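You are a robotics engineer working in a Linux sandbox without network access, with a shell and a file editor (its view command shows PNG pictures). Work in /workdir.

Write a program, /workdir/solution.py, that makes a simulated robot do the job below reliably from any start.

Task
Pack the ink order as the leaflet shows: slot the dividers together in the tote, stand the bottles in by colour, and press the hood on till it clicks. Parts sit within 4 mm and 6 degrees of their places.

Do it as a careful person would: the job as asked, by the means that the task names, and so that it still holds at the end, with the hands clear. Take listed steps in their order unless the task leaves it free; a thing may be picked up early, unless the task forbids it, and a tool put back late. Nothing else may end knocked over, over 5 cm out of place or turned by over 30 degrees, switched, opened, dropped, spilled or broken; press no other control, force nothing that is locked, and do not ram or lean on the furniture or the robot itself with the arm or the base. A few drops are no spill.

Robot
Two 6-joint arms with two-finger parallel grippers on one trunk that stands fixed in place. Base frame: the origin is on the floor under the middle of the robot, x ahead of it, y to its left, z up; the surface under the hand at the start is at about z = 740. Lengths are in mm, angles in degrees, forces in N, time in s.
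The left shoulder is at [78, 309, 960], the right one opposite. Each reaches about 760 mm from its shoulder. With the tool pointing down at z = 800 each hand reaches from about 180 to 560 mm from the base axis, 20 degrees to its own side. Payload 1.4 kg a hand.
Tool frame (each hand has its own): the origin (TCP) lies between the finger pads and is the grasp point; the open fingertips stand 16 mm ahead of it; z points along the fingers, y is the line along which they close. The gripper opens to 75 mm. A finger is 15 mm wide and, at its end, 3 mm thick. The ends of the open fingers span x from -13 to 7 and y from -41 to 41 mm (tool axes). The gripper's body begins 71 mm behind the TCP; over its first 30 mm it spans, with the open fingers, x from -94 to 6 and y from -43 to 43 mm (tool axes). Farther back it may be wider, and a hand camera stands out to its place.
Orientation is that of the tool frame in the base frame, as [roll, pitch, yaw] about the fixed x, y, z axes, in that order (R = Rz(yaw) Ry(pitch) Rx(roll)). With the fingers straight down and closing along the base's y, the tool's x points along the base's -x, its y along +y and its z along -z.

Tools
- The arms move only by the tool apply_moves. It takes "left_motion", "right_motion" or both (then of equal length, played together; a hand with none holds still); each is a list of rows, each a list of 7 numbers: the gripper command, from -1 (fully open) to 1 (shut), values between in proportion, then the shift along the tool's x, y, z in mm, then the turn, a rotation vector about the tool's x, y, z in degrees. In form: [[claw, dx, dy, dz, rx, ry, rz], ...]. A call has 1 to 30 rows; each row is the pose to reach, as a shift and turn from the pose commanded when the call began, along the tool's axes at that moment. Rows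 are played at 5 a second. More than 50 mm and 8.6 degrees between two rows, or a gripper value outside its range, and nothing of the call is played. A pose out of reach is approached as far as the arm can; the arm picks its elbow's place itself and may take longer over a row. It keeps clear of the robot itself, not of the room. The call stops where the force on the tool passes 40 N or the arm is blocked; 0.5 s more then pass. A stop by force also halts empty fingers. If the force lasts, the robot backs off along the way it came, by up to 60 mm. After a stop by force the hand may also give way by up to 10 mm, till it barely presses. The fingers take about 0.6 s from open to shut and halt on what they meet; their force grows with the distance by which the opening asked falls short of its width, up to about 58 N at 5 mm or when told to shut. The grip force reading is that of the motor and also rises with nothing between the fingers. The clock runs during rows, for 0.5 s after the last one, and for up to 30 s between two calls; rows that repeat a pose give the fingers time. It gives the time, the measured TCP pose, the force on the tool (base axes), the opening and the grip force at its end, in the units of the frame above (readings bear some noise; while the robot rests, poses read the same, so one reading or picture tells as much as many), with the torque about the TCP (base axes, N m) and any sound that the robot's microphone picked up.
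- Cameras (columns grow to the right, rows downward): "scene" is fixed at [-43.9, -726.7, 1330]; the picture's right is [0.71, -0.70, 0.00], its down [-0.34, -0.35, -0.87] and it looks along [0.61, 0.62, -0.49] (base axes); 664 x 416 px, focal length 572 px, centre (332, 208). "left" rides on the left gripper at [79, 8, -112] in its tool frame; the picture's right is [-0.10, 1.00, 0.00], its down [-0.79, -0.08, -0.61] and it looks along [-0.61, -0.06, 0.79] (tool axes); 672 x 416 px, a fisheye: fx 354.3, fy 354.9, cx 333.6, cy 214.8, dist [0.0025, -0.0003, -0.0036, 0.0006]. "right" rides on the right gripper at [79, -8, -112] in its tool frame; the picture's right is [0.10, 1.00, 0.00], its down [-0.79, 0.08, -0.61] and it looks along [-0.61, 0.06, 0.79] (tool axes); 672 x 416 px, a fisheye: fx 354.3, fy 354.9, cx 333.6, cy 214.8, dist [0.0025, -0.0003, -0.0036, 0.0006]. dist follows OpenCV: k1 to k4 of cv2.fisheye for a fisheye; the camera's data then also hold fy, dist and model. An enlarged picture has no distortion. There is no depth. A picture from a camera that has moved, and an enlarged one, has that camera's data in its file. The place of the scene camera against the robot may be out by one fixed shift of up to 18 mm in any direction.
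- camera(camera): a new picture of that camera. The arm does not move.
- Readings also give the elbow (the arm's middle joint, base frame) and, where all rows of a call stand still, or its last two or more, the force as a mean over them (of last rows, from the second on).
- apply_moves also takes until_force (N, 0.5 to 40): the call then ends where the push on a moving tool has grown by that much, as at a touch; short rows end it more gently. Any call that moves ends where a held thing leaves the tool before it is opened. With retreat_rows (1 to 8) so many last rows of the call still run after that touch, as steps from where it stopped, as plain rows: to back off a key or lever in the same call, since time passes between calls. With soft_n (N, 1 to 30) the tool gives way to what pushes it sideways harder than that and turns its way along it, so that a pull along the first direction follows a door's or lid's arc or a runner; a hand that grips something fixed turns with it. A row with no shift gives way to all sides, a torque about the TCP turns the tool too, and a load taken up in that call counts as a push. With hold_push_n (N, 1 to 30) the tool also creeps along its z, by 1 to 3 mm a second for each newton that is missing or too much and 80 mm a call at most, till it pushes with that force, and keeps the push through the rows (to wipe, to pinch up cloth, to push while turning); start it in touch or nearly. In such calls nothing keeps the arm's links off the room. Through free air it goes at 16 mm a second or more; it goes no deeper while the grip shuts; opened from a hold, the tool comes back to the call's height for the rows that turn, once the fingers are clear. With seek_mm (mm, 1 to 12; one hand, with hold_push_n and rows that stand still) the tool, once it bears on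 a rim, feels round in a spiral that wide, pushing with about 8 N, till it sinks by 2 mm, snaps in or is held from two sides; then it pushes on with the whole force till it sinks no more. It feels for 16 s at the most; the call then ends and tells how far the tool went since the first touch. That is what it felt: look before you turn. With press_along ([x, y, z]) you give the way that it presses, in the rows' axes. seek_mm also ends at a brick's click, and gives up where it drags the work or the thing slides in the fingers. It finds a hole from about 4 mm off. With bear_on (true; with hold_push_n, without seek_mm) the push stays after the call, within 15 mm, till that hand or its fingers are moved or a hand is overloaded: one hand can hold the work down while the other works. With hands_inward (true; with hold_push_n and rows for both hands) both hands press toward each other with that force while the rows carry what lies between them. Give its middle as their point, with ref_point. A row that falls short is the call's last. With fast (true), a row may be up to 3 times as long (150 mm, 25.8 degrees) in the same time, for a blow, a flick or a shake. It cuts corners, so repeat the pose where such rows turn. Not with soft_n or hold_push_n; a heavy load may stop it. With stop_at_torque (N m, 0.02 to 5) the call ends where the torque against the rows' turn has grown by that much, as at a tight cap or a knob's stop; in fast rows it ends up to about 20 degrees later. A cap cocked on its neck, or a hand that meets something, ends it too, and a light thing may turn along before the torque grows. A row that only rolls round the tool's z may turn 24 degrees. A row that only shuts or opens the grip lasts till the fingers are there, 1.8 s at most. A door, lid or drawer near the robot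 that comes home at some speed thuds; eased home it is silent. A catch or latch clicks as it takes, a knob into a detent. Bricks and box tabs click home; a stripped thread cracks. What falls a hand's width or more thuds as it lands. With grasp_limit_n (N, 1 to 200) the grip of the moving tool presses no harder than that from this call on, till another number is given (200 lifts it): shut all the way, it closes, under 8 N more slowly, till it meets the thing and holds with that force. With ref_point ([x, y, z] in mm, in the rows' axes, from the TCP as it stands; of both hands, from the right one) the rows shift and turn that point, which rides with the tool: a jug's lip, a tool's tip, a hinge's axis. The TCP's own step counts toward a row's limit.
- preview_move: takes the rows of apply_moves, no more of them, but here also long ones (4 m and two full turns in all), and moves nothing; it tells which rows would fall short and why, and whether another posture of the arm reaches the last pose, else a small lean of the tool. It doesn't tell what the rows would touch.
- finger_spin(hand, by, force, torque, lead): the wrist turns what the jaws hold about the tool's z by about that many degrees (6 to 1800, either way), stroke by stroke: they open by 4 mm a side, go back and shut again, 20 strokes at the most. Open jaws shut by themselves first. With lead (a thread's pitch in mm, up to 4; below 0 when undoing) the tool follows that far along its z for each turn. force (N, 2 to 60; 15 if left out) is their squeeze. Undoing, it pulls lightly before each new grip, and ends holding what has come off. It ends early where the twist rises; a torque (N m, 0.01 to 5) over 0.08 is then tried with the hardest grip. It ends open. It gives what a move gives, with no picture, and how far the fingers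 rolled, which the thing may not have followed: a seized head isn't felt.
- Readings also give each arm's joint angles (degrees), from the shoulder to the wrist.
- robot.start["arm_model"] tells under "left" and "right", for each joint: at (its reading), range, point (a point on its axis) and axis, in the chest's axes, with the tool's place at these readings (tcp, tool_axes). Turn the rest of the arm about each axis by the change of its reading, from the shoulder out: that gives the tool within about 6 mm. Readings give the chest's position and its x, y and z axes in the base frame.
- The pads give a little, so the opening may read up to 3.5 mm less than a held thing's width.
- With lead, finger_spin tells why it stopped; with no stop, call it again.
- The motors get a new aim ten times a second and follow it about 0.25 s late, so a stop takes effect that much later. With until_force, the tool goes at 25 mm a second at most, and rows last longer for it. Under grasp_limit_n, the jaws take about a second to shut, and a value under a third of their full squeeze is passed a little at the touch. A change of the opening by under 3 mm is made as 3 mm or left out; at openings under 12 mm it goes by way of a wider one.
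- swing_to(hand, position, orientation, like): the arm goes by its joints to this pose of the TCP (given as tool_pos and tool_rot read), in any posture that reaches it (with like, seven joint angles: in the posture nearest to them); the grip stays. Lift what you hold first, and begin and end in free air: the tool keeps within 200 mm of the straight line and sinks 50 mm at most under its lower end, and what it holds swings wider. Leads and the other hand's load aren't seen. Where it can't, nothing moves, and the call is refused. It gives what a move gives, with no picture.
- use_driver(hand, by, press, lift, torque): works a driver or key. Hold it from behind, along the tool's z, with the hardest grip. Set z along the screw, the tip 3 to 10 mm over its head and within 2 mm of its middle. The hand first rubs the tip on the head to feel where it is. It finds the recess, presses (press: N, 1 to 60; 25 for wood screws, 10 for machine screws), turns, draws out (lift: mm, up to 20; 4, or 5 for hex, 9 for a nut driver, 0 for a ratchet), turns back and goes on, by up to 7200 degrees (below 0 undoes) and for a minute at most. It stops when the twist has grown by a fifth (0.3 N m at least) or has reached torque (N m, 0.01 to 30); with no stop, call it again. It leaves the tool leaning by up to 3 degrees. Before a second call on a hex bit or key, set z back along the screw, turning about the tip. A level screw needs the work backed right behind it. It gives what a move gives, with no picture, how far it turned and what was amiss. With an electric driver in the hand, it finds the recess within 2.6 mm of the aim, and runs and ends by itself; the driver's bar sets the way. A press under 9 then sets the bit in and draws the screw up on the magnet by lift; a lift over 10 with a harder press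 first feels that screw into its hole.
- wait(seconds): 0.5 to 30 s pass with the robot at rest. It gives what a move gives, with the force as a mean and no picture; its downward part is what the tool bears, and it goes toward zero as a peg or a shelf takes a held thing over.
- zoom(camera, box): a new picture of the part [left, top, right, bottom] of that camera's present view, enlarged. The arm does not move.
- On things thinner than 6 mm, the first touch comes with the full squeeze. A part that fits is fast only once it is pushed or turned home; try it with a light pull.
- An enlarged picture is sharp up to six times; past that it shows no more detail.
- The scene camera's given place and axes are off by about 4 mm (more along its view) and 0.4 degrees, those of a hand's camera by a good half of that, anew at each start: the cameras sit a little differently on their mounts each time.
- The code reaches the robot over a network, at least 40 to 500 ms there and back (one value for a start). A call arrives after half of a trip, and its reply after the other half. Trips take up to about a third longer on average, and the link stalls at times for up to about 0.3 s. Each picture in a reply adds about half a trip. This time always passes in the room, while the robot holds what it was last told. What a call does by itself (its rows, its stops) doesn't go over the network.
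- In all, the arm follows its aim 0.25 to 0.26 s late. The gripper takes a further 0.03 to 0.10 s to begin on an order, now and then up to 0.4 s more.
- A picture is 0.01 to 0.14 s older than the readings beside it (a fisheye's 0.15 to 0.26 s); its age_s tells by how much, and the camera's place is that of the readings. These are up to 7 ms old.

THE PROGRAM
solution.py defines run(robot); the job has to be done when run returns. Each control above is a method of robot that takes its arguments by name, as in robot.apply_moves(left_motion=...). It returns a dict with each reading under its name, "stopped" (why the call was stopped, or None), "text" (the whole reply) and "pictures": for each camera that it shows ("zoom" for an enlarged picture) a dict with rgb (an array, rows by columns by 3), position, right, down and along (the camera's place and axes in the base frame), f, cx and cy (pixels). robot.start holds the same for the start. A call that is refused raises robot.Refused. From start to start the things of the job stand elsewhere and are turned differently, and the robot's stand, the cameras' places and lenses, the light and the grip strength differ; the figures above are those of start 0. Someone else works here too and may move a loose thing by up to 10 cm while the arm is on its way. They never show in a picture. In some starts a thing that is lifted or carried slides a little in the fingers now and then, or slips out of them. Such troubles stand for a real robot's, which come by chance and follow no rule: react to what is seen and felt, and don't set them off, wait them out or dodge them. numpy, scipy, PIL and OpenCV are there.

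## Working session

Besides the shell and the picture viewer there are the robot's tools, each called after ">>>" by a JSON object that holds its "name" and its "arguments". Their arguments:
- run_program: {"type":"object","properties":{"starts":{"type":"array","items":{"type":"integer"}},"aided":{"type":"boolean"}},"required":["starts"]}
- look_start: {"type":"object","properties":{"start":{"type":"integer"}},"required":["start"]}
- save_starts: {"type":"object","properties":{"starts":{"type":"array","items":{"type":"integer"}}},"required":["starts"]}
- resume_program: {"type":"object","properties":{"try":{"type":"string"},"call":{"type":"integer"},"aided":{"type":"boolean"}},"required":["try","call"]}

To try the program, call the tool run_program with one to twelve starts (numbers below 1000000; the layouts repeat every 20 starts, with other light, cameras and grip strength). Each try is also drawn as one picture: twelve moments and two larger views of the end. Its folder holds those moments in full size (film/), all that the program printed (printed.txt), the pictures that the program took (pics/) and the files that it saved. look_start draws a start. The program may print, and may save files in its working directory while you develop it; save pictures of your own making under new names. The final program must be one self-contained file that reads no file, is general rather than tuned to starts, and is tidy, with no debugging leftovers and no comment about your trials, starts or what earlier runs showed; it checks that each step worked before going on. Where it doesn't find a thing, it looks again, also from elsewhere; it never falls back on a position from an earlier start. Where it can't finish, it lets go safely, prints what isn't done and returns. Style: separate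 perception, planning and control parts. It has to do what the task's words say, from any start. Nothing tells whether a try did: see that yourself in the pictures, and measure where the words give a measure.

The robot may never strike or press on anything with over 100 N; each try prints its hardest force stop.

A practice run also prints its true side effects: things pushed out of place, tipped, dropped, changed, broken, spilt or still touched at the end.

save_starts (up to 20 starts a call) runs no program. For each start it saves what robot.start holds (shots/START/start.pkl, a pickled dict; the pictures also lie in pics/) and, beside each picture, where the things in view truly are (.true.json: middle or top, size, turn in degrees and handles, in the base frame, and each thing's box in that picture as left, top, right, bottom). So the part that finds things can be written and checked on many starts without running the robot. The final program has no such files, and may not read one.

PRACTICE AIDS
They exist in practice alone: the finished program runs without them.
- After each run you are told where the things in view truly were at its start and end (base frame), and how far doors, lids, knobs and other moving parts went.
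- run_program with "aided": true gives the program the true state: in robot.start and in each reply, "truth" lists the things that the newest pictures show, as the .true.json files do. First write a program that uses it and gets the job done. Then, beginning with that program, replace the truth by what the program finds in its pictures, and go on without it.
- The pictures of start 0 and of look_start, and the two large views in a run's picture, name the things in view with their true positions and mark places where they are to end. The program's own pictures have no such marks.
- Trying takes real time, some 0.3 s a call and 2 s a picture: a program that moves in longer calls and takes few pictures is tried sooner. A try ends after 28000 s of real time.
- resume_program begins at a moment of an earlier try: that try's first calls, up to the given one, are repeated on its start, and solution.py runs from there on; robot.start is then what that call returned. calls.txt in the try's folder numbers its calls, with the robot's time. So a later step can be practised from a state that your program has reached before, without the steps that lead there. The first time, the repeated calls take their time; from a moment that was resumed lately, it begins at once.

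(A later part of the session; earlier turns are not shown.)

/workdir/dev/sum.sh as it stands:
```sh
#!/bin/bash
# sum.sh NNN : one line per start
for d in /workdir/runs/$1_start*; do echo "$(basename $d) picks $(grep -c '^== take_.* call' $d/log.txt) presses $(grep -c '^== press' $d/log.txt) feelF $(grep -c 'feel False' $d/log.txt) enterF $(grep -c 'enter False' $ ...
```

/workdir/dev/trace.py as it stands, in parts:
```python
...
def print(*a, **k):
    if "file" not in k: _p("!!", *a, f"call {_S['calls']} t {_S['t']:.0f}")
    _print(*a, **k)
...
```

>>> {"name": "run_program", "arguments": {"starts": [120,121,122,123,124,125,126,127,128,129,130,131]}}

```text
start 120: the program ran to its end; ended at 1305 s after 602 calls; force stops 0; side effects: none; picture: runs/032_start120/film.png
truly, at the start (base frame, mm): short divider middle [563.0, 147.0, 782.0], turned 1.0 degrees; short divider middle [562.0, 185.0, 782.0], turned 1.0 degrees; short divider middle [562.0, 223.0, 782.0], turned 1.0 degrees; long divider middle [561.0, 261.0, 782.0], turned 1.0 degrees; long divider middle [561.0, 299.0, 782.0], turned 1.0 degrees; red ink bottle middle [515.0, -264.0, 791.0], turned -90.0 degrees; blue ink bottle middle [353.0, -134.0, 791.0], turned -54.0 degrees; blue ink bottle middle [366.0, -344.0, 791.0], turned -42.0 degrees; red ink bottle middle [631.0, -183.0, 791.0], turned 4.0 degrees; black ink bottle middle [378.0, -223.0, 791.0], turned -15.0 degrees; black ink bottle middle [515.0, -338.0, 791.0], turned 25.0 degrees; black ink bottle middle [440.0, -338.0, 791.0], turned 48.0 degrees; black ink bottle middle [619.0, -271.0, 791.0], turned 86.0 degrees; red ink bottle middle [436.0, -426.0, 791.0], turned 61.0 degrees; blue ink bottle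 middle [570.0, -437.0, 791.0], turned 141.0 degrees; blue ink bottle middle [459.0, -178.0, 791.0], turned 128.0 degrees
truly, at the end (base frame, mm): short divider middle [534.0, 40.0, 784.0], turned 0.0 degrees; short divider middle [534.0, -9.0, 784.0], turned 0.0 degrees; short divider middle [534.0, -60.0, 784.0], turned 0.0 degrees; long divider middle [509.0, -9.0, 784.0], turned -90.0 degrees; long divider middle [559.0, -10.0, 784.0], turned -90.0 degrees; red ink bottle middle [585.0, -83.0, 799.0], turned -85.0 degrees; blue ink bottle middle [585.0, -35.0, 799.0], turned -34.0 degrees; blue ink bottle middle [584.0, 16.0, 799.0], turned -1.0 degrees; red ink bottle middle [582.0, 67.0, 799.0], turned -9.0 degrees; black ink bottle middle [534.0, 15.0, 799.0], turned 34.0 degrees; black ink bottle middle [534.0, -34.0, 799.0], turned 85.0 degrees; black ink bottle middle [533.0, 66.0, 799.0], turned 99.0 degrees; black ink bottle middle [534.0, -85.0, 799.0], turned 158.0 degrees; red ink bottle middle [485.0, 66.0, 799.0], turned 119.0 degrees; blue ink bottle middle [483.0, 16.0, 799.0], turned -170.0 degrees; blue ink bottle middle [486.0, -33.0, 799.0], turned 77.0 degrees
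The order is packed.
calls 603 t 1305.1 cpu 337

start 121: the program ran to its end; ended at 1306 s after 623 calls; force stops 0; side effects: none; picture: runs/032_start121/film.png
truly, at the start (base frame, mm): short divider middle [526.0, 156.0, 782.0], turned 7.0 degrees; short divider middle [522.0, 194.0, 782.0], turned 7.0 degrees; short divider middle [517.0, 232.0, 782.0], turned 7.0 degrees; long divider middle [512.0, 269.0, 782.0], turned 7.0 degrees; long divider middle [507.0, 307.0, 782.0], turned 7.0 degrees; red ink bottle middle [511.0, -264.0, 791.0], turned -87.0 degrees; blue ink bottle middle [328.0, -131.0, 791.0], turned -31.0 degrees; blue ink bottle middle [435.0, -421.0, 791.0], turned -42.0 degrees; red ink bottle middle [613.0, -183.0, 791.0], turned -4.0 degrees; black ink bottle middle [421.0, -195.0, 791.0], turned -31.0 degrees; black ink bottle middle [515.0, -343.0, 791.0], turned 25.0 degrees; black ink bottle middle [380.0, -303.0, 791.0], turned 77.0 degrees; black ink bottle middle [594.0, -266.0, 791.0], turned 82.0 degrees; red ink bottle middle [512.0, -438.0, 791.0], turned 112.0 degrees; blue ink bottle middle [666.0, -398.0, 791.0], turned 96.0 degrees; blue ink bottle middle [521.0, -197.0, 791.0], turned 145.0 degrees
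truly, at the end (base frame, mm): short divider middle [533.0, 41.0, 784.0], turned 1.0 degrees; short divider middle [534.0, -9.0, 784.0], turned 0.0 degrees; short divider middle [535.0, -59.0, 784.0], turned -1.0 degrees; long divider middle [509.0, -9.0, 784.0], turned -90.0 degrees; long divider middle [559.0, -9.0, 784.0], turned -90.0 degrees; red ink bottle middle [485.0, -84.0, 799.0], turned -126.0 degrees; blue ink bottle middle [483.0, 15.0, 799.0], turned -20.0 degrees; blue ink bottle middle [486.0, -33.0, 799.0], turned 62.0 degrees; red ink bottle middle [583.0, 66.0, 799.0], turned -5.0 degrees; black ink bottle middle [536.0, -83.0, 799.0], turned 18.0 degrees; black ink bottle middle [536.0, -34.0, 799.0], turned 94.0 degrees; black ink bottle middle [535.0, 68.0, 799.0], turned 114.0 degrees; black ink bottle middle [533.0, 16.0, 799.0], turned 133.0 degrees; red ink bottle middle [586.0, -84.0, 799.0], turned 152.0 degrees; blue ink bottle middle [583.0, 15.0, 799.0], turned 136.0 degrees; blue ink bottle middle [582.0, -34.0, 799.0], turned 141.0 degrees
The order is packed.
calls 624 t 1306.3 cpu 325

start 122: the program ran to its end; ended at 1128 s after 673 calls; force stops 0; side effects: none; picture: runs/032_start122/film.png
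truly, at the start (base frame, mm): short divider middle [525.0, 161.0, 782.0], turned -2.0 degrees; short divider middle [526.0, 199.0, 782.0], turned -2.0 degrees; short divider middle [527.0, 237.0, 782.0], turned -2.0 degrees; long divider middle [528.0, 275.0, 782.0], turned -2.0 degrees; long divider middle [529.0, 313.0, 782.0], turned -2.0 degrees; red ink bottle middle [515.0, -264.0, 791.0], turned -90.0 degrees; blue ink bottle middle [335.0, -121.0, 791.0], turned -94.0 degrees; blue ink bottle middle [341.0, -345.0, 791.0], turned -48.0 degrees; red ink bottle middle [594.0, -191.0, 791.0], turned -17.0 degrees; black ink bottle middle [344.0, -187.0, 791.0], turned -13.0 degrees; black ink bottle middle [385.0, -263.0, 791.0], turned 24.0 degrees; black ink bottle middle [420.0, -379.0, 791.0], turned 40.0 degrees; black ink bottle middle [598.0, -260.0, 791.0], turned 83.0 degrees; red ink bottle middle [495.0, -414.0, 791.0], turned 110.0 degrees; blue ink bottle middle [691.0, -286.0, 791.0], turned 92.0 degrees; blue ink bottle middle [508.0, -200.0, 791.0], turned 111.0 degrees
truly, at the end (base frame, mm): short divider middle [533.0, 42.0, 784.0], turned 1.0 degrees; short divider middle [533.0, -8.0, 784.0], turned 1.0 degrees; short divider middle [534.0, -58.0, 784.0], turned 1.0 degrees; long divider middle [559.0, -8.0, 784.0], turned -90.0 degrees; long divider middle [509.0, -8.0, 784.0], turned -90.0 degrees; red ink bottle middle [484.0, 64.0, 799.0], turned -52.0 degrees; blue ink bottle middle [585.0, -33.0, 799.0], turned -103.0 degrees; blue ink bottle middle [484.0, 14.0, 799.0], turned 0.0 degrees; red ink bottle middle [583.0, 67.0, 799.0], turned -30.0 degrees; black ink bottle middle [535.0, 15.0, 799.0], turned 7.0 degrees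; black ink bottle middle [535.0, -34.0, 799.0], turned 69.0 degrees; black ink bottle middle [535.0, 68.0, 799.0], turned 88.0 degrees; black ink bottle middle [534.0, -83.0, 799.0], turned 145.0 degrees; red ink bottle middle [486.0, -84.0, 799.0], turned 74.0 degrees; blue ink bottle middle [485.0, -34.0, 799.0], turned 160.0 degrees; blue ink bottle middle [583.0, 17.0, 799.0], turned 132.0 degrees
The order is packed.
calls 674 t 1128.4 cpu 285

start 123: the program ran to its end; ended at 994 s after 555 calls; force stops 0; side effects: none; picture: runs/032_start123/film.png
truly, at the start (base frame, mm): short divider middle [522.0, 120.0, 782.0], turned 3.0 degrees; short divider middle [520.0, 158.0, 782.0], turned 3.0 degrees; short divider middle [518.0, 196.0, 782.0], turned 3.0 degrees; long divider middle [516.0, 234.0, 782.0], turned 3.0 degrees; long divider middle [514.0, 272.0, 782.0], turned 3.0 degrees; red ink bottle middle [504.0, -312.0, 791.0], turned -94.0 degrees; blue ink bottle middle [357.0, -145.0, 791.0], turned -39.0 degrees; blue ink bottle middle [326.0, -376.0, 791.0], turned -45.0 degrees; red ink bottle middle [669.0, -205.0, 791.0], turned 10.0 degrees; black ink bottle middle [376.0, -230.0, 791.0], turned -23.0 degrees; black ink bottle middle [515.0, -393.0, 791.0], turned 18.0 degrees; black ink bottle middle [436.0, -310.0, 791.0], turned 62.0 degrees; black ink bottle middle [652.0, -305.0, 791.0], turned 90.0 degrees; red ink bottle middle [421.0, -420.0, 791.0], turned 76.0 degrees; blue ink bottle middle [562.0, -489.0, 791.0], turned 84.0 degrees; blue ink bottle middle [528.0, -242.0, 791.0], turned 128.0 degrees
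truly, at the end (base frame, mm): short divider middle [533.0, -9.0, 784.0], turned 0.0 degrees; short divider middle [533.0, -59.0, 784.0], turned 1.0 degrees; short divider middle [534.0, -109.0, 784.0], turned -1.0 degrees; long divider middle [509.0, -60.0, 784.0], turned -90.0 degrees; long divider middle [559.0, -59.0, 784.0], turned -90.0 degrees; red ink bottle middle [583.0, -134.0, 799.0], turned -94.0 degrees; blue ink bottle middle [582.0, -35.0, 799.0], turned -39.0 degrees; blue ink bottle middle [483.0, -84.0, 799.0], turned 3.0 degrees; red ink bottle middle [485.0, 17.0, 799.0], turned 65.0 degrees; black ink bottle middle [535.0, 17.0, 799.0], turned -2.0 degrees; black ink bottle middle [535.0, -83.0, 799.0], turned 95.0 degrees; black ink bottle middle [535.0, -34.0, 799.0], turned 116.0 degrees; black ink bottle middle [535.0, -135.0, 799.0], turned 144.0 degrees; red ink bottle middle [586.0, 17.0, 799.0], turned 92.0 degrees; blue ink bottle middle [484.0, -34.0, 799.0], turned 123.0 degrees; blue ink bottle middle [583.0, -84.0, 799.0], turned 140.0 degrees
The order is packed.
calls 556 t 993.7 cpu 242

start 124: the program ran to its end; ended at 1385 s after 720 calls; force stops 0; side effects: none; picture: runs/032_start124/film.png
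truly, at the start (base frame, mm): short divider middle [524.0, 104.0, 782.0], turned -2.0 degrees; short divider middle [525.0, 142.0, 782.0], turned -2.0 degrees; short divider middle [527.0, 180.0, 782.0], turned -2.0 degrees; long divider middle [528.0, 218.0, 782.0], turned -2.0 degrees; long divider middle [530.0, 256.0, 782.0], turned -2.0 degrees; red ink bottle middle [526.0, -315.0, 791.0], turned -89.0 degrees; blue ink bottle middle [352.0, -162.0, 791.0], turned -89.0 degrees; blue ink bottle middle [387.0, -488.0, 791.0], turned -44.0 degrees; red ink bottle middle [594.0, -235.0, 791.0], turned -21.0 degrees; black ink bottle middle [404.0, -278.0, 791.0], turned -5.0 degrees; black ink bottle middle [519.0, -389.0, 791.0], turned 23.0 degrees; black ink bottle middle [358.0, -362.0, 791.0], turned 37.0 degrees; black ink bottle middle [594.0, -310.0, 791.0], turned 74.0 degrees; red ink bottle middle [476.0, -472.0, 791.0], turned 111.0 degrees; blue ink bottle middle [715.0, -448.0, 791.0], turned 151.0 degrees; blue ink bottle middle [501.0, -232.0, 791.0], turned 138.0 degrees
truly, at the end (base frame, mm): short divider middle [533.0, -10.0, 784.0], turned 1.0 degrees; short divider middle [533.0, -60.0, 784.0], turned 0.0 degrees; short divider middle [534.0, -110.0, 784.0], turned 0.0 degrees; long divider middle [509.0, -60.0, 784.0], turned -90.0 degrees; long divider middle [559.0, -60.0, 784.0], turned -90.0 degrees; red ink bottle middle [483.0, -134.0, 799.0], turned -81.0 degrees; blue ink bottle middle [585.0, -84.0, 799.0], turned -99.0 degrees; blue ink bottle middle [486.0, -35.0, 799.0], turned 16.0 degrees; red ink bottle middle [585.0, -134.0, 799.0], turned 12.0 degrees; black ink bottle middle [534.0, -134.0, 799.0], turned 48.0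 degrees; black ink bottle middle [535.0, -85.0, 799.0], turned 106.0 degrees; black ink bottle middle [535.0, 17.0, 799.0], turned 85.0 degrees; black ink bottle middle [535.0, -34.0, 799.0], turned 128.0 degrees; red ink bottle middle [483.0, 14.0, 799.0], turned 169.0 degrees; blue ink bottle middle [482.0, -86.0, 799.0], turned -152.0 degrees; blue ink bottle middle [585.0, -36.0, 799.0], turned 158.0 degrees
Setback with the black bottles: the black bottle slipped out of the fingers.
Setback with the red bottles: the red bottle slipped out of the fingers.
Setback with the red bottles: the red bottle slipped out of the fingers.
The order is packed.
calls 721 t 1384.5 cpu 306

start 125: the program ran to its end; ended at 1238 s after 606 calls; force stops 0; side effects: none; picture: runs/032_start125/film.png
truly, at the start (base frame, mm): short divider middle [538.0, 155.0, 782.0], turned -7.0 degrees; short divider middle [543.0, 193.0, 782.0], turned -7.0 degrees; short divider middle [548.0, 231.0, 782.0], turned -7.0 degrees; long divider middle [552.0, 269.0, 782.0], turned -7.0 degrees; long divider middle [557.0, 306.0, 782.0], turned -7.0 degrees; red ink bottle middle [508.0, -263.0, 791.0], turned -95.0 degrees; blue ink bottle middle [378.0, -137.0, 791.0], turned -62.0 degrees; blue ink bottle middle [356.0, -277.0, 791.0], turned -55.0 degrees; red ink bottle middle [607.0, -180.0, 791.0], turned -1.0 degrees; black ink bottle middle [439.0, -248.0, 791.0], turned -13.0 degrees; black ink bottle middle [515.0, -338.0, 791.0], turned 25.0 degrees; black ink bottle middle [435.0, -328.0, 791.0], turned 45.0 degrees; black ink bottle middle [579.0, -262.0, 791.0], turned 78.0 degrees; red ink bottle middle [466.0, -416.0, 791.0], turned 92.0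 degrees; blue ink bottle middle [559.0, -452.0, 791.0], turned 129.0 degrees; blue ink bottle middle [536.0, -191.0, 791.0], turned 145.0 degrees
truly, at the end (base frame, mm): short divider middle [534.0, 41.0, 784.0], turned 1.0 degrees; short divider middle [535.0, -10.0, 784.0], turned 0.0 degrees; short divider middle [534.0, -60.0, 784.0], turned 0.0 degrees; long divider middle [560.0, -10.0, 784.0], turned -90.0 degrees; long divider middle [509.0, -10.0, 784.0], turned -90.0 degrees; red ink bottle middle [485.0, -83.0, 799.0], turned -137.0 degrees; blue ink bottle middle [583.0, -36.0, 799.0], turned -71.0 degrees; blue ink bottle middle [486.0, -33.0, 799.0], turned -91.0 degrees; red ink bottle middle [584.0, 65.0, 799.0], turned -14.0 degrees; black ink bottle middle [536.0, 67.0, 799.0], turned 17.0 degrees; black ink bottle middle [535.0, -35.0, 799.0], turned 94.0 degrees; black ink bottle middle [536.0, -83.0, 799.0], turned 122.0 degrees; black ink bottle middle [536.0, 15.0, 799.0], turned 127.0 degrees; red ink bottle middle [583.0, -87.0, 799.0], turned 122.0 degrees; blue ink bottle middle [484.0, 15.0, 799.0], turned -172.0 degrees; blue ink bottle middle [584.0, 15.0, 799.0], turned 163.0 degrees
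The order is packed.
calls 607 t 1238.2 cpu 268

start 126: the program ran to its end; ended at 1092 s after 546 calls; force stops 0; side effects: none; picture: runs/032_start126/film.png
truly, at the start (base frame, mm): short divider middle [539.0, 118.0, 782.0], turned 2.0 degrees; short divider middle [538.0, 156.0, 782.0], turned 2.0 degrees; short divider middle [537.0, 194.0, 782.0], turned 2.0 degrees; long divider middle [536.0, 232.0, 782.0], turned 2.0 degrees; long divider middle [535.0, 270.0, 782.0], turned 2.0 degrees; red ink bottle middle [513.0, -312.0, 791.0], turned -93.0 degrees; blue ink bottle middle [328.0, -159.0, 791.0], turned -45.0 degrees; blue ink bottle middle [323.0, -370.0, 791.0], turned -25.0 degrees; red ink bottle middle [590.0, -240.0, 791.0], turned -21.0 degrees; black ink bottle middle [328.0, -270.0, 791.0], turned -18.0 degrees; black ink bottle middle [515.0, -389.0, 791.0], turned 25.0 degrees; black ink bottle middle [420.0, -401.0, 791.0], turned 73.0 degrees; black ink bottle middle [590.0, -314.0, 791.0], turned 71.0 degrees; red ink bottle middle [464.0, -499.0, 791.0], turned 97.0 degrees; blue ink bottle middle [559.0, -501.0, 791.0], turned 113.0 degrees; blue ink bottle middle [414.0, -235.0, 791.0], turned 174.0 degrees
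truly, at the end (base frame, mm): short divider middle [534.0, -9.0, 784.0], turned 0.0 degrees; short divider middle [533.0, -59.0, 784.0], turned 0.0 degrees; short divider middle [534.0, -109.0, 784.0], turned 0.0 degrees; long divider middle [509.0, -59.0, 784.0], turned -90.0 degrees; long divider middle [559.0, -59.0, 784.0], turned -90.0 degrees; red ink bottle middle [486.0, -133.0, 799.0], turned -135.0 degrees; blue ink bottle middle [583.0, -34.0, 799.0], turned -45.0 degrees; blue ink bottle middle [483.0, -35.0, 799.0], turned 15.0 degrees; red ink bottle middle [582.0, 15.0, 799.0], turned -37.0 degrees; black ink bottle middle [535.0, -82.0, 799.0], turned 34.0 degrees; black ink bottle middle [535.0, -35.0, 799.0], turned 91.0 degrees; black ink bottle middle [532.0, -135.0, 799.0], turned 101.0 degrees; black ink bottle middle [535.0, 17.0, 799.0], turned 112.0 degrees; red ink bottle middle [483.0, 15.0, 799.0], turned 157.0 degrees; blue ink bottle middle [584.0, -84.0, 799.0], turned 152.0 degrees; blue ink bottle middle [484.0, -83.0, 799.0], turned 121.0 degrees
The order is packed.
calls 547 t 1091.6 cpu 239

start 127: the program ran to its end; ended at 1294 s after 776 calls; force stops 0; side effects: none; picture: runs/032_start127/film.png
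truly, at the start (base frame, mm): short divider middle [521.0, 166.0, 782.0], turned -11.0 degrees; short divider middle [528.0, 203.0, 782.0], turned -11.0 degrees; short divider middle [535.0, 240.0, 782.0], turned -11.0 degrees; long divider middle [543.0, 278.0, 782.0], turned -11.0 degrees; long divider middle [550.0, 315.0, 782.0], turned -11.0 degrees; red ink bottle middle [503.0, -264.0, 791.0], turned -96.0 degrees; blue ink bottle middle [394.0, -119.0, 791.0], turned -68.0 degrees; blue ink bottle middle [413.0, -426.0, 791.0], turned -66.0 degrees; red ink bottle middle [673.0, -186.0, 791.0], turned -20.0 degrees; black ink bottle middle [360.0, -194.0, 791.0], turned 18.0 degrees; black ink bottle middle [518.0, -337.0, 791.0], turned 19.0 degrees; black ink bottle middle [328.0, -321.0, 791.0], turned 43.0 degrees; black ink bottle middle [671.0, -275.0, 791.0], turned 60.0 degrees; red ink bottle middle [405.0, -326.0, 791.0], turned 115.0 degrees; blue ink bottle middle [625.0, -456.0, 791.0], turned 83.0 degrees; blue ink bottle middle [506.0, -181.0, 791.0], turned 142.0 degrees
truly, at the end (base frame, mm): short divider middle [533.0, -11.0, 784.0], turned 0.0 degrees; short divider middle [534.0, -62.0, 784.0], turned 1.0 degrees; short divider middle [533.0, 39.0, 784.0], turned 1.0 degrees; long divider middle [559.0, -11.0, 784.0], turned -90.0 degrees; long divider middle [509.0, -12.0, 784.0], turned -90.0 degrees; red ink bottle middle [582.0, 66.0, 799.0], turned -99.0 degrees; blue ink bottle middle [583.0, -36.0, 799.0], turned -96.0 degrees; blue ink bottle middle [583.0, 12.0, 799.0], turned -17.0 degrees; red ink bottle middle [483.0, -86.0, 799.0], turned 4.0 degrees; black ink bottle middle [534.0, 64.0, 799.0], turned 36.0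 degrees; black ink bottle middle [535.0, 16.0, 799.0], turned 88.0 degrees; black ink bottle middle [534.0, -35.0, 799.0], turned 112.0 degrees; black ink bottle middle [534.0, -87.0, 799.0], turned 90.0 degrees; red ink bottle middle [482.0, 63.0, 799.0], turned 175.0 degrees; blue ink bottle middle [484.0, -36.0, 799.0], turned 148.0 degrees; blue ink bottle middle [483.0, 14.0, 799.0], turned 170.0 degrees
The order is packed.
calls 777 t 1293.9 cpu 334

start 128: the program ran to its end; ended at 1254 s after 564 calls; force stops 0; side effects: none; picture: runs/032_start128/film.png
truly, at the start (base frame, mm): short divider middle [510.0, 169.0, 782.0], turned -5.0 degrees; short divider middle [514.0, 207.0, 782.0], turned -5.0 degrees; short divider middle [517.0, 245.0, 782.0], turned -5.0 degrees; long divider middle [520.0, 283.0, 782.0], turned -5.0 degrees; long divider middle [524.0, 321.0, 782.0], turned -5.0 degrees; red ink bottle middle [509.0, -262.0, 791.0], turned -94.0 degrees; blue ink bottle middle [362.0, -120.0, 791.0], turned -93.0 degrees; blue ink bottle middle [351.0, -355.0, 791.0], turned -71.0 degrees; red ink bottle middle [634.0, -176.0, 791.0], turned -24.0 degrees; black ink bottle middle [392.0, -230.0, 791.0], turned 2.0 degrees; black ink bottle middle [515.0, -338.0, 791.0], turned 25.0 degrees; black ink bottle middle [430.0, -361.0, 791.0], turned 46.0 degrees; black ink bottle middle [635.0, -265.0, 791.0], turned 85.0 degrees; red ink bottle middle [514.0, -436.0, 791.0], turned 88.0 degrees; blue ink bottle middle [598.0, -450.0, 791.0], turned 119.0 degrees; blue ink bottle middle [516.0, -190.0, 791.0], turned 135.0 degrees
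truly, at the end (base frame, mm): short divider middle [534.0, 41.0, 784.0], turned 1.0 degrees; short divider middle [534.0, -9.0, 784.0], turned 0.0 degrees; short divider middle [535.0, -60.0, 784.0], turned 0.0 degrees; long divider middle [559.0, -9.0, 784.0], turned -90.0 degrees; long divider middle [509.0, -10.0, 784.0], turned -90.0 degrees; red ink bottle middle [483.0, 65.0, 799.0], turned -62.0 degrees; blue ink bottle middle [583.0, -34.0, 799.0], turned -93.0 degrees; blue ink bottle middle [583.0, 17.0, 799.0], turned -33.0 degrees; red ink bottle middle [583.0, -84.0, 799.0], turned -15.0 degrees; black ink bottle middle [535.0, 17.0, 799.0], turned 61.0 degrees; black ink bottle middle [534.0, -34.0, 799.0], turned 83.0 degrees; black ink bottle middle [533.0, 65.0, 799.0], turned 93.0 degrees; black ink bottle middle [533.0, -84.0, 799.0], turned 147.0 degrees; red ink bottle middle [485.0, -84.0, 799.0], turned 118.0 degrees; blue ink bottle middle [485.0, 15.0, 799.0], turned 167.0 degrees; blue ink bottle middle [485.0, -33.0, 799.0], turned 97.0 degrees
The order is packed.
calls 565 t 1254.2 cpu 229

start 129: the program ran to its end; ended at 1335 s after 675 calls; force stops 0; side effects: none; picture: runs/032_start129/film.png
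truly, at the start (base frame, mm): short divider middle [529.0, 154.0, 782.0], turned 1.0 degrees; short divider middle [528.0, 192.0, 782.0], turned 1.0 degrees; short divider middle [528.0, 230.0, 782.0], turned 1.0 degrees; long divider middle [528.0, 268.0, 782.0], turned 1.0 degrees; long divider middle [527.0, 306.0, 782.0], turned 1.0 degrees; red ink bottle middle [504.0, -264.0, 791.0], turned -88.0 degrees; blue ink bottle middle [352.0, -117.0, 791.0], turned -68.0 degrees; blue ink bottle middle [384.0, -433.0, 791.0], turned -39.0 degrees; red ink bottle middle [596.0, -185.0, 791.0], turned -18.0 degrees; black ink bottle middle [366.0, -276.0, 791.0], turned 12.0 degrees; black ink bottle middle [514.0, -342.0, 791.0], turned 24.0 degrees; black ink bottle middle [420.0, -349.0, 791.0], turned 42.0 degrees; black ink bottle middle [646.0, -262.0, 791.0], turned 91.0 degrees; red ink bottle middle [467.0, -457.0, 791.0], turned 75.0 degrees; blue ink bottle middle [581.0, -434.0, 791.0], turned 103.0 degrees; blue ink bottle middle [519.0, -178.0, 791.0], turned 137.0 degrees
truly, at the end (base frame, mm): short divider middle [534.0, 40.0, 784.0], turned 2.0 degrees; short divider middle [534.0, -11.0, 784.0], turned 1.0 degrees; short divider middle [533.0, -60.0, 784.0], turned 0.0 degrees; long divider middle [509.0, -11.0, 784.0], turned -90.0 degrees; long divider middle [559.0, -10.0, 784.0], turned -90.0 degrees; red ink bottle middle [582.0, 65.0, 799.0], turned -94.0 degrees; blue ink bottle middle [583.0, 13.0, 799.0], turned -68.0 degrees; blue ink bottle middle [483.0, -36.0, 799.0], turned -55.0 degrees; red ink bottle middle [484.0, 63.0, 799.0], turned 10.0 degrees; black ink bottle middle [533.0, -87.0, 799.0], turned -110.0 degrees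; black ink bottle middle [534.0, 14.0, 799.0], turned 109.0 degrees; black ink bottle middle [534.0, 63.0, 799.0], turned 86.0 degrees; black ink bottle middle [534.0, -35.0, 799.0], turned 162.0 degrees; red ink bottle middle [485.0, -85.0, 799.0], turned 61.0 degrees; blue ink bottle middle [485.0, 14.0, 799.0], turned 157.0 degrees; blue ink bottle middle [586.0, -35.0, 799.0], turned 146.0 degrees
Setback with the black bottles: the black bottle slipped out of the fingers.
Setback with the black bottles: the black bottle slipped out of the fingers.
The order is packed.
calls 676 t 1335.4 cpu 302

start 130: the program ran to its end; ended at 1449 s after 760 calls; force stops 0; side effects: none; picture: runs/032_start130/film.png
truly, at the start (base frame, mm): short divider middle [520.0, 162.0, 782.0], turned 9.0 degrees; short divider middle [514.0, 200.0, 782.0], turned 9.0 degrees; short divider middle [509.0, 237.0, 782.0], turned 9.0 degrees; long divider middle [503.0, 275.0, 782.0], turned 9.0 degrees; long divider middle [497.0, 312.0, 782.0], turned 9.0 degrees; red ink bottle middle [521.0, -267.0, 791.0], turned -89.0 degrees; blue ink bottle middle [370.0, -162.0, 791.0], turned -79.0 degrees; blue ink bottle middle [363.0, -354.0, 791.0], turned -28.0 degrees; red ink bottle middle [642.0, -196.0, 791.0], turned -13.0 degrees; black ink bottle middle [344.0, -240.0, 791.0], turned -33.0 degrees; black ink bottle middle [518.0, -333.0, 791.0], turned 11.0 degrees; black ink bottle middle [439.0, -325.0, 791.0], turned 73.0 degrees; black ink bottle middle [681.0, -283.0, 791.0], turned 72.0 degrees; red ink bottle middle [493.0, -454.0, 791.0], turned 108.0 degrees; blue ink bottle middle [646.0, -435.0, 791.0], turned 138.0 degrees; blue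 ink bottle middle [546.0, -182.0, 791.0], turned 139.0 degrees
truly, at the end (base frame, mm): short divider middle [533.0, 41.0, 784.0], turned 2.0 degrees; short divider middle [533.0, -9.0, 784.0], turned 2.0 degrees; short divider middle [534.0, -59.0, 784.0], turned 1.0 degrees; long divider middle [509.0, -10.0, 784.0], turned -90.0 degrees; long divider middle [559.0, -9.0, 784.0], turned -90.0 degrees; red ink bottle middle [482.0, -86.0, 799.0], turned -128.0 degrees; blue ink bottle middle [584.0, -33.0, 799.0], turned -56.0 degrees; blue ink bottle middle [586.0, 16.0, 799.0], turned 15.0 degrees; red ink bottle middle [585.0, -83.0, 799.0], turned 19.0 degrees; black ink bottle middle [534.0, 16.0, 799.0], turned 4.0 degrees; black ink bottle middle [532.0, -35.0, 799.0], turned 85.0 degrees; black ink bottle middle [534.0, 67.0, 799.0], turned 115.0 degrees; black ink bottle middle [534.0, -86.0, 799.0], turned 87.0 degrees; red ink bottle middle [582.0, 65.0, 799.0], turned 126.0 degrees; blue ink bottle middle [484.0, -35.0, 799.0], turned -170.0 degrees; blue ink bottle middle [484.0, 15.0, 799.0], turned 167.0 degrees
The order is packed.
calls 761 t 1449.0 cpu 370

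start 131: the program ran to its end; ended at 1251 s after 577 calls; force stops 0; side effects: none; picture: runs/032_start131/film.png
truly, at the start (base frame, mm): short divider middle [544.0, 114.0, 782.0], turned 4.0 degrees; short divider middle [542.0, 152.0, 782.0], turned 4.0 degrees; short divider middle [539.0, 190.0, 782.0], turned 4.0 degrees; long divider middle [537.0, 228.0, 782.0], turned 4.0 degrees; long divider middle [534.0, 266.0, 782.0], turned 4.0 degrees; red ink bottle middle [515.0, -314.0, 791.0], turned -90.0 degrees; blue ink bottle middle [359.0, -119.0, 791.0], turned -95.0 degrees; blue ink bottle middle [325.0, -336.0, 791.0], turned -73.0 degrees; red ink bottle middle [599.0, -237.0, 791.0], turned -31.0 degrees; black ink bottle middle [332.0, -221.0, 791.0], turned -15.0 degrees; black ink bottle middle [516.0, -380.0, 791.0], turned 28.0 degrees; black ink bottle middle [429.0, -351.0, 791.0], turned 35.0 degrees; black ink bottle middle [607.0, -306.0, 791.0], turned 83.0 degrees; red ink bottle middle [500.0, -504.0, 791.0], turned 104.0 degrees; blue ink bottle middle [625.0, -500.0, 791.0], turned 130.0 degrees; blue ink bottle middle [504.0, -243.0, 791.0], turned 165.0 degrees
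truly, at the end (base frame, mm): short divider middle [533.0, -9.0, 784.0], turned 1.0 degrees; short divider middle [533.0, -59.0, 784.0], turned 1.0 degrees; short divider middle [535.0, -110.0, 784.0], turned 0.0 degrees; long divider middle [509.0, -59.0, 784.0], turned -90.0 degrees; long divider middle [559.0, -59.0, 784.0], turned -90.0 degrees; red ink bottle middle [483.0, -133.0, 799.0], turned -132.0 degrees; blue ink bottle middle [585.0, -83.0, 799.0], turned -84.0 degrees; blue ink bottle middle [483.0, -36.0, 799.0], turned -43.0 degrees; red ink bottle middle [586.0, -135.0, 799.0], turned 8.0 degrees; black ink bottle middle [533.0, -35.0, 799.0], turned 26.0 degrees; black ink bottle middle [535.0, -133.0, 799.0], turned 97.0 degrees; black ink bottle middle [534.0, 16.0, 799.0], turned 77.0 degrees; black ink bottle middle [535.0, -85.0, 799.0], turned 143.0 degrees; red ink bottle middle [586.0, 16.0, 799.0], turned 110.0 degrees; blue ink bottle middle [484.0, -85.0, 799.0], turned 149.0 degrees; blue ink bottle middle [585.0, -34.0, 799.0], turned -176.0 degrees
The order is packed.
calls 578 t 1250.8 cpu 243
```

```bash
cd /workdir && dev/sum.sh 032; ls runs/032_start120 | grep -v '^o[0-9]' ; ls runs/032_start120/film; grep -h "heard" runs/032_start*/log.txt | sed 's/.*heard/heard/' | sort | uniq -c
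```

```text
032_start120 picks 21 presses 1 feelF 1 enterF 0 seatF 0 steerF 1 | The order is packed.  calls 603 t 1305.1 cpu 337
032_start121 picks 22 presses 1 feelF 0 enterF 0 seatF 0 steerF 0 | The order is packed.  calls 624 t 1306.3 cpu 325
032_start122 picks 22 presses 1 feelF 0 enterF 0 seatF 0 steerF 1 | The order is packed.  calls 674 t 1128.4 cpu 285
032_start123 picks 19 presses 1 feelF 0 enterF 0 seatF 0 steerF 1 | The order is packed.  calls 556 t 993.7 cpu 242
032_start124 picks 28 presses 1 feelF 0 enterF 0 seatF 0 steerF 0 | Setback with the black bottles: the black bottle slipped out of the fingers. Setback with the red bottles: the red bottle slipped out of the fingers.  calls 721 t 1384.5 cpu 306
032_start125 picks 22 presses 1 feelF 0 enterF 0 seatF 0 steerF 0 | The order is packed.  calls 607 t 1238.2 cpu 268
032_start126 picks 20 presses 1 feelF 0 enterF 0 seatF 0 steerF 0 | The order is packed.  calls 547 t 1091.6 cpu 239
032_start127 picks 27 presses 1 feelF 1 enterF 0 seatF 0 steerF 0 | The order is packed.  calls 777 t 1293.9 cpu 334
032_start128 picks 20 presses 1 feelF 0 enterF 0 seatF 0 steerF 0 | The order is packed.  calls 565 t 1254.2 cpu 229
032_start129 picks 23 presses 1 feelF 0 enterF 0 seatF 0 steerF 3 | Setback with the black bottles: the black bottle slipped out of the fingers. Setback with the black bottles: the black bottle slipped out of the finge calls 676 t 1335.4 cpu 302
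032_start130 picks 28 presses 1 feelF 0 enterF 0 seatF 0 steerF 1 | The order is packed.  calls 761 t 1449.0 cpu 370
032_start131 picks 19 presses 1 feelF 0 enterF 0 seatF 0 steerF 0 | The order is packed.  calls 578 t 1250.8 cpu 243
calls.txt
ev.pkl
film
film.png
log.txt
pics
printed.txt
snap.pkl
solution.py
00_0s.png
01_49s.png
02_90s.png
03_140s.png
04_212s.png
05_298s.png
06_421s.png
07_588s.png
08_808s.png
09_954s.png
10_1119s.png
11_1305s.png
     12 heard: snap
```

View /workdir/runs/032_start124/film.png

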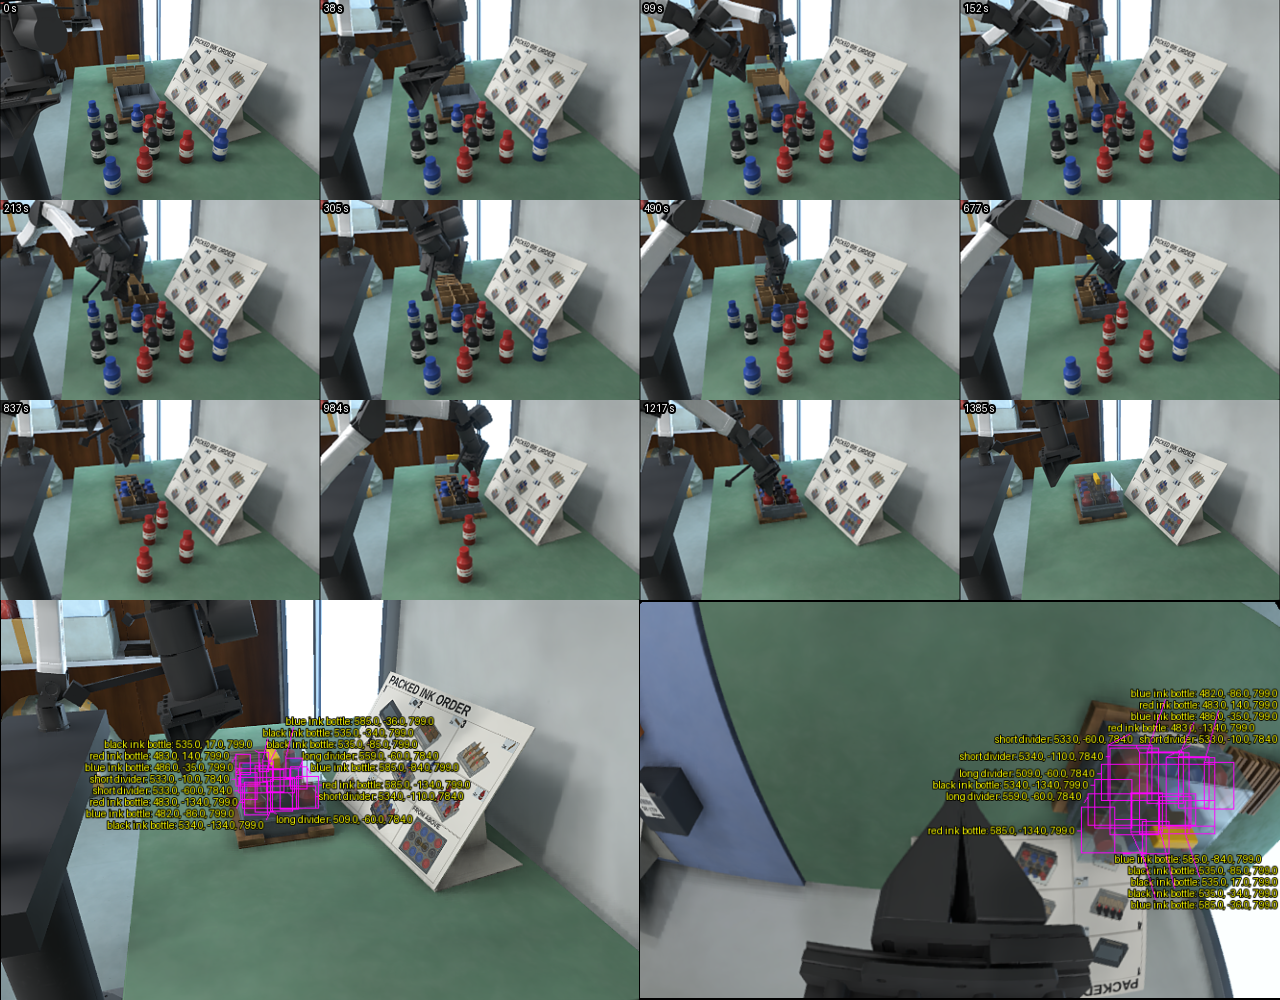

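```bash
cd /workdir && for r in runs/03[02]_start*; do grep -n "slipped" $r/log.txt | cut -d: -f1 | while read n; do echo "--- $r line $n"; sed -n "$((n-3)),$((n))p" $r/log.txt | grep -v "fit\|look" | sed 's/dq.*\] b/b/' | cut -c1-150; tail -n +$n $r/log.txt | grep -m2 "bottles \|plan" | cut -c1-170; done; done 2>&1 | head -230
```

```text
--- runs/030_start101 line 784
  steer True left[2.2 -0.4 2.0 0.0 0.2 -0.3]
    play right c268 t457 n2 b51 z101.7 F[-2 0 3] w25.1 
== take_bottle done: blue bottle in tote frame [134.3 -393.0 1.6 0.0 0.0 -11.0] base [680.2 -392.5 741.6]
!! Setback with the blue bottles: the blue bottle slipped out of the fingers. call 269 t 459
== survey_bottles call 269 t 459
  bottles blu[331 -131] red[606 -349] blu[530 -189] blu[445 -416] red[524 -432] red[520 -258] red[622 -174] blu~[751 -392] 12
--- runs/030_start101 line 1805
  steer True left[1.3 0.9 -2.0 0.2 -0.2 -0.0]
    play right c623 t958 n2 b98 z92.7 F[0 -1 2] w25.1 
== take_bottle done: blue bottle in tote frame [-16.5 -187.2 -3.3 -0.0 -0.0 9.0] base [525.7 -188.8 736.7]
!! Setback with the blue bottles: the blue bottle slipped out of the fingers. call 624 t 961
== survey_bottles call 624 t 961
  bottles blu[362 32] red[605 -348] blu[443 -412] red[520 -429] red[518 -256] red[621 -174] blu~[580 -151] 12
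--- runs/030_start101 line 2881
   step want[-0.00 -0.00 -0.00 0.91 -0.39 0.40] got[-0.20 -0.02 -0.09 0.82 -0.49 -0.02]
  steer True left[1.8 -2.5 2.8 -0.3 -0.7 -0.2]
    play left c1026 t1668 n2 b64 z87.8 F[1 0 -1] w15.5 
!! Setback with the hood: the hood slipped out of the fingers. call 1027 t 1670
 plan plan_hood hood left g0 lean58 cost32 from[648 477] to[538 0 789] tilt0
--- runs/030_start103 line 1444
  steer True left[1.1 0.4 1.2 -0.2 0.0 -0.0]
    play right c524 t908 n2 b97 z94.7 F[-1 1 1] w25.0 
== take_bottle done: red bottle in tote frame [-37.3 -253.3 -3.1 0.0 0.0 0.4] base [490.0 -314.7 736.9]
!! Setback with the red bottles: the red bottle slipped out of the fingers. call 525 t 909
== survey_bottles call 526 t 911
  bottles red[483 -316] red[642 -413] red[666 -209] 12
--- runs/030_start105 line 2127
  steer True left[2.7 0.4 1.7 -0.2 -0.1 -0.1]
    play right c740 t1191 n2 b60 z91.7 F[1 0 2] w25.0 
== take_bottle done: red bottle in tote frame [84.7 -352.9 -5.5 -0.0 0.0 -9.1] base [606.4 -371.0 734.5]
!! Setback with the red bottles: the red bottle slipped out of the fingers. call 741 t 1193
== survey_bottles call 741 t 1193
  bottles red[497 -270] red[452 -422] red[606 -370] 12
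--- runs/030_start106 line 1055
  steer True left[1.3 0.3 0.7 -0.1 0.1 -0.0]
    play right c389 t764 n2 b105 z94.3 F[0 0 2] w25.0 
== take_bottle done: blue bottle in tote frame [-125.7 -177.7 -1.9 -0.0 -0.0 9.8] base [412.7 -235.9 738.1]
!! Setback with the blue bottles: the blue bottle slipped out of the fingers. call 390 t 766
== survey_bottles call 391 t 767
  bottles blu[409 -232] red[470 -498] red[519 -311] red[596 -238] red[594 -412] blu[328 -370] 12
--- runs/030_start106 line 1427
  steer True left[2.2 0.2 -0.7 -0.1 0.3 -0.1]
    play right c526 t1043 n2 b68 z95.0 F[-1 0 1] w24.8 
== take_bottle done: red bottle in tote frame [51.7 -181.6 -2.5 -0.0 -0.0 9.8] base [589.2 -238.8 737.5]
!! Setback with the red bottles: the red bottle slipped out of the fingers. call 527 t 1044
== survey_bottles call 527 t 1044
  bottles red[517 -311] red[468 -498] red[583 -238] 12
--- runs/030_start110 line 972
  steer True left[0.6 -0.3 0.4 0.4 0.2 -0.1]
    play right c348 t584 n2 b132 z93.1 F[-0 0 -0] w24.8 
== take_bottle done: blue bottle in tote frame [-164.0 -149.9 -4.2 -0.0 0.0 19.9] base [362.8 -158.0 735.8]
!! Setback with the blue bottles: the blue bottle slipped out of the fingers. call 349 t 588
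== survey_bottles call 349 t 588
  bottles red[580 -300] blu[538 -178] red[513 -264] red[484 -452] blu[638 -433] red[635 -193] 11
--- runs/030_start110 line 2401
== take_bottle done: blue bottle in tote frame [-179.1 -157.4 28.1 -127.2 0.3 127.2] base [348.1 -166.0 768.1]
    play left c711 t1441 n13 b43 z138.9 F[0 -0 -2] w40.1 
== set_down call 711 t 1441
!! Setback with the blue bottles: the blue bottle slipped out of the fingers. call 713 t 1454
== survey_bottles call 716 t 1462
  bottles red[638 -193] red[513 -264] red[485 -452] red[581 -300] 11
--- runs/030_start112 line 558
  steer True left[2.3 -0.8 0.9 -0.0 0.1 0.1]
    play right c200 t380 n2 b111 z94.7 F[-0 -0 2] w25.1 
== take_bottle done: black bottle in tote frame [-103.9 -342.9 -3.0 -0.0 0.0 -19.8] base [425.0 -404.0 737.0]
!! Setback with the black bottles: the black bottle slipped out of the fingers. call 201 t 383
== survey_bottles call 201 t 383
  bottles bla[603 -314] blu[374 -133] bla[510 -390] red[514 -312] blu[570 -238] red[462 -496] blu[672 -389] red[583 -440] blu[312 -396] red[644 -224] bla~[483 -435] 12
--- runs/030_start112 line 784
== take_bottle done: black bottle in tote frame [-207.8 -205.7 19.6 35.2 84.9 -35.2] base [320.3 -267.2 759.6]
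    play right c280 t548 n13 b70 z137.6 F[0 0 -2] w24.8 
== set_down call 280 t 548
!! Setback with the black bottles: the black bottle slipped out of the fingers. call 281 t 552
== survey_bottles call 281 t 552
  bottles blu[373 -134] red[461 -497] blu[569 -239] red[514 -314] blu[311 -397] red[582 -441] blu[671 -390] red[643 -225] bla~[442 -302] 12
--- runs/030_start117 line 1435
  steer True left[0.2 1.9 1.6 -0.2 0.1 0.1]
    play right c517 t833 n2 b89 z99.2 F[0 1 1] w25.2 
== take_bottle done: red bottle in tote frame [62.8 -381.8 2.5 -0.0 -0.0 -10.6] base [601.1 -390.0 742.5]
!! Setback with the red bottles: the red bottle slipped out of the fingers. call 518 t 834
== survey_bottles call 518 t 834
  bottles red[507 -438] red[502 -266] red[626 -190] red[587 -388] 12
--- runs/030_start117 line 1610
  steer True left[1.3 0.2 1.5 -0.0 0.0 -0.2]
    play right c581 t963 n2 b54 z96.4 F[0 1 3] w24.8 
== take_bottle done: red bottle in tote frame [87.0 -188.0 -1.2 -0.0 0.0 9.4] base [623.1 -196.0 738.8]
!! Setback with the red bottles: the red bottle slipped out of the fingers. call 582 t 965
== survey_bottles call 582 t 965
  bottles red[502 -265] red[619 -191] 12
--- runs/032_start124 line 706
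  steer True left[0.6 0.7 2.0 0.3 -0.3 -0.1]
    play right c206 t402 n2 b67 z94.6 F[0 0 -0] w24.8 
== take_bottle done: black bottle in tote frame [55.5 -249.4 -3.4 0.0 0.0 -0.5] base [594.8 -301.6 736.6]
!! Setback with the black bottles: the black bottle slipped out of the fingers. call 207 t 404
== survey_bottles call 207 t 404
  bottles blu[356 -157] bla[408 -272] blu[393 -482] blu[506 -225] bla[525 -382] blu[723 -440] red[482 -465] red[531 -308] red[601 -226] red[620 -422] bla[585 -301] 12
--- runs/032_start124 line 1938
    play right c584 t1060 n2 b63 z93.6 F[-0 -0 2] w25.0 
== take_bottle done: red bottle in tote frame [-12.8 -252.7 -3.4 0.0 0.0 -0.7] base [527.8 -305.2 736.6]
    play right c585 t1064 n13 b42 z207.9 F[-3 -1 -2] w25.1 
!! Setback with the red bottles: the red bottle slipped out of the fingers. call 586 t 1066
== survey_bottles call 586 t 1066
  bottles red~[605 -280] 12
--- runs/032_start124 line 1995
!! Setback with the red bottles: the red bottle slipped out of the fingers. call 602 t 1108
== survey_bottles call 603 t 1112
  bottles red~[509 -302] 12
--- runs/032_start129 line 481
  steer True left[0.6 -0.7 -1.5 0.1 -0.2 0.1]
    play right c161 t314 n2 b127 z94.5 F[-0 0 4] w24.8 
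== take_bottle done: black bottle in tote frame [-113.0 -341.7 -0.8 0.0 -0.0 -8.8] base [420.9 -356.9 739.2]
!! Setback with the black bottles: the black bottle slipped out of the fingers. call 162 t 316
== survey_bottles call 162 t 316
  bottles bla[648 -270] blu[522 -185] bla[514 -349] blu[579 -443] blu[381 -436] bla[366 -280] red[464 -462] bla[413 -353] red[576 -270] red[505 -271] red[601 -192] blu[35
--- runs/032_start129 line 606
  steer True left[2.9 1.5 -1.0 -0.2 0.0 -0.2]
    play right c199 t389 n2 b135 z94.2 F[-1 1 2] w24.6 
== take_bottle done: black bottle in tote frame [-171.4 -269.1 -2.3 -0.0 0.0 1.1] base [363.8 -283.9 737.7]
!! Setback with the black bottles: the black bottle slipped out of the fingers. call 200 t 392
== survey_bottles call 200 t 392
  bottles bla[648 -270] bla[514 -350] blu[522 -186] blu[580 -444] blu[381 -437] red[464 -464] red[576 -271] blu[356 -122] red[505 -272] red[601 -193] 11
```

```bash
cd /workdir && cat > tmp/slips.py <<'E'
import glob,re
rows=[]
for f in sorted(glob.glob('runs/0[23]*_start*/log.txt')):
    L=open(f).read().split('\n')
    for i,l in enumerate(L):
        if 'slipped' in l:
            j=i; plays=[]
            while j>0 and not re.match(r'== take_(bottle|hood|divider).* call',L[j]):
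                if 'play' in L[j] : plays.append(L[j])
                j-=1
            held=[p for p in plays if re.search(r'w(2[2-6]|1[4-7]|3[89]|4[0-1])\.\d',p)]
            # plays after the grasp
            k=next((n for n in range(j,i) if 'done' in L[n]),None)
            after=[x for x in L[k:i] if 'play' in x] if k else []
            t0=[x for x in L[j:(k or i)] if 'play' in x]
            t0=int(re.search(r' t(\d+)',t0[-1]).group(1)) if t0 else -1
            t1=int(re.search(r' t (\d+)',l).group(1))
            print(f.split('/')[1],l.split('the ')[2].split(' slipped')[0],'calls after grasp',len(after),'dt',t1-t0, [x.split()[1] for x in L[j:i] if x.startswith('==') and 'done' not in x][1:])
E
python tmp/slips.py; sed -n '/^ *27[0-9]\b/p;/^ *26[6-9]\b/p' runs/030_start101/calls.txt | cut -c1-200; grep -h -i "left the tool\|leaves\|slip" runs/03*_start*/calls.txt | head -5 | cut -c1-250
```

```text
024_start21 black bottle calls after grasp 0 dt 2 []
024_start21 blue bottle calls after grasp 0 dt 3 []
024_start21 red bottle calls after grasp 0 dt 2 []
024_start24 black bottle calls after grasp 0 dt 2 []
024_start24 black bottle calls after grasp 0 dt 3 []
024_start26 black bottle calls after grasp 0 dt 3 ['set_bottle']
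024_start32 blue bottle calls after grasp 0 dt 3 []
025_start53 fingers. call 57 t 125 calls after grasp 0 dt 2 []
026_start66 hood calls after grasp 0 dt 2 []
026_start76 blue bottle calls after grasp 0 dt 2 ['set_bottle']
026_start76 red bottle calls after grasp 0 dt 1 []
027_start62 black bottle calls after grasp 0 dt 4 []
027_start62 black bottle calls after grasp 0 dt 2 []
027_start62 red bottle calls after grasp 0 dt 2 []
027_start72 blue bottle calls after grasp 0 dt 1 []
027_start72 red bottle calls after grasp 0 dt 2 []
027_start72 hood calls after grasp 0 dt 2 []
027_start72 hood calls after grasp 0 dt 3 []
027_start73 red bottle calls after grasp 0 dt 2 []
027_start76 red bottle calls after grasp 0 dt 2 []
027_start79 blue bottle calls after grasp 0 dt 2 []
028_start81 black bottle calls after grasp 1 dt 5 []
028_start81 black bottle calls after grasp 0 dt 3 []
028_start81 black bottle calls after grasp 0 dt 1 []
028_start85 black bottle calls after grasp 0 dt 2 []
028_start85 blue bottle calls after grasp 0 dt 4 []
028_start85 blue bottle calls after grasp 0 dt 2 []
028_start95 blue bottle calls after grasp 0 dt 2 []
030_start101 blue bottle calls after grasp 0 dt 2 []
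030_start101 blue bottle calls after grasp 0 dt 3 []
030_start101 hood calls after grasp 0 dt 2 []
030_start103 red bottle calls after grasp 0 dt 1 []
030_start105 red bottle calls after grasp 0 dt 2 []
030_start106 blue bottle calls after grasp 0 dt 2 []
030_start106 red bottle calls after grasp 0 dt 1 []
030_start110 blue bottle calls after grasp 0 dt 4 []
030_start110 blue bottle calls after grasp 1 dt 16 ['set_down']
030_start112 black bottle calls after grasp 0 dt 3 []
030_start112 black bottle calls after grasp 1 dt 7 ['set_down']
030_start117 red bottle calls after grasp 0 dt 1 []
030_start117 red bottle calls after grasp 0 dt 2 []
032_start124 black bottle calls after grasp 0 dt 2 []
032_start124 red bottle calls after grasp 1 dt 6 []
032_start124 red bottle calls after grasp 2 dt 12 ['set_down']
032_start129 black bottle calls after grasp 0 dt 2 []
032_start129 black bottle calls after grasp 0 dt 3 []
266 455.8 s zoom
267 457.3 s apply_moves
268 458.9 s apply_moves
269 459.7 s swing_to
270 464.3 s apply_moves
271 464.4 s zoom
272 469.2 s apply_moves
273 469.3 s zoom
274 474.9 s apply_moves
275 475.0 s zoom
276 481.9 s apply_moves
277 481.9 s zoom
278 483.9 s apply_moves
279 484.0 s zoom
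```

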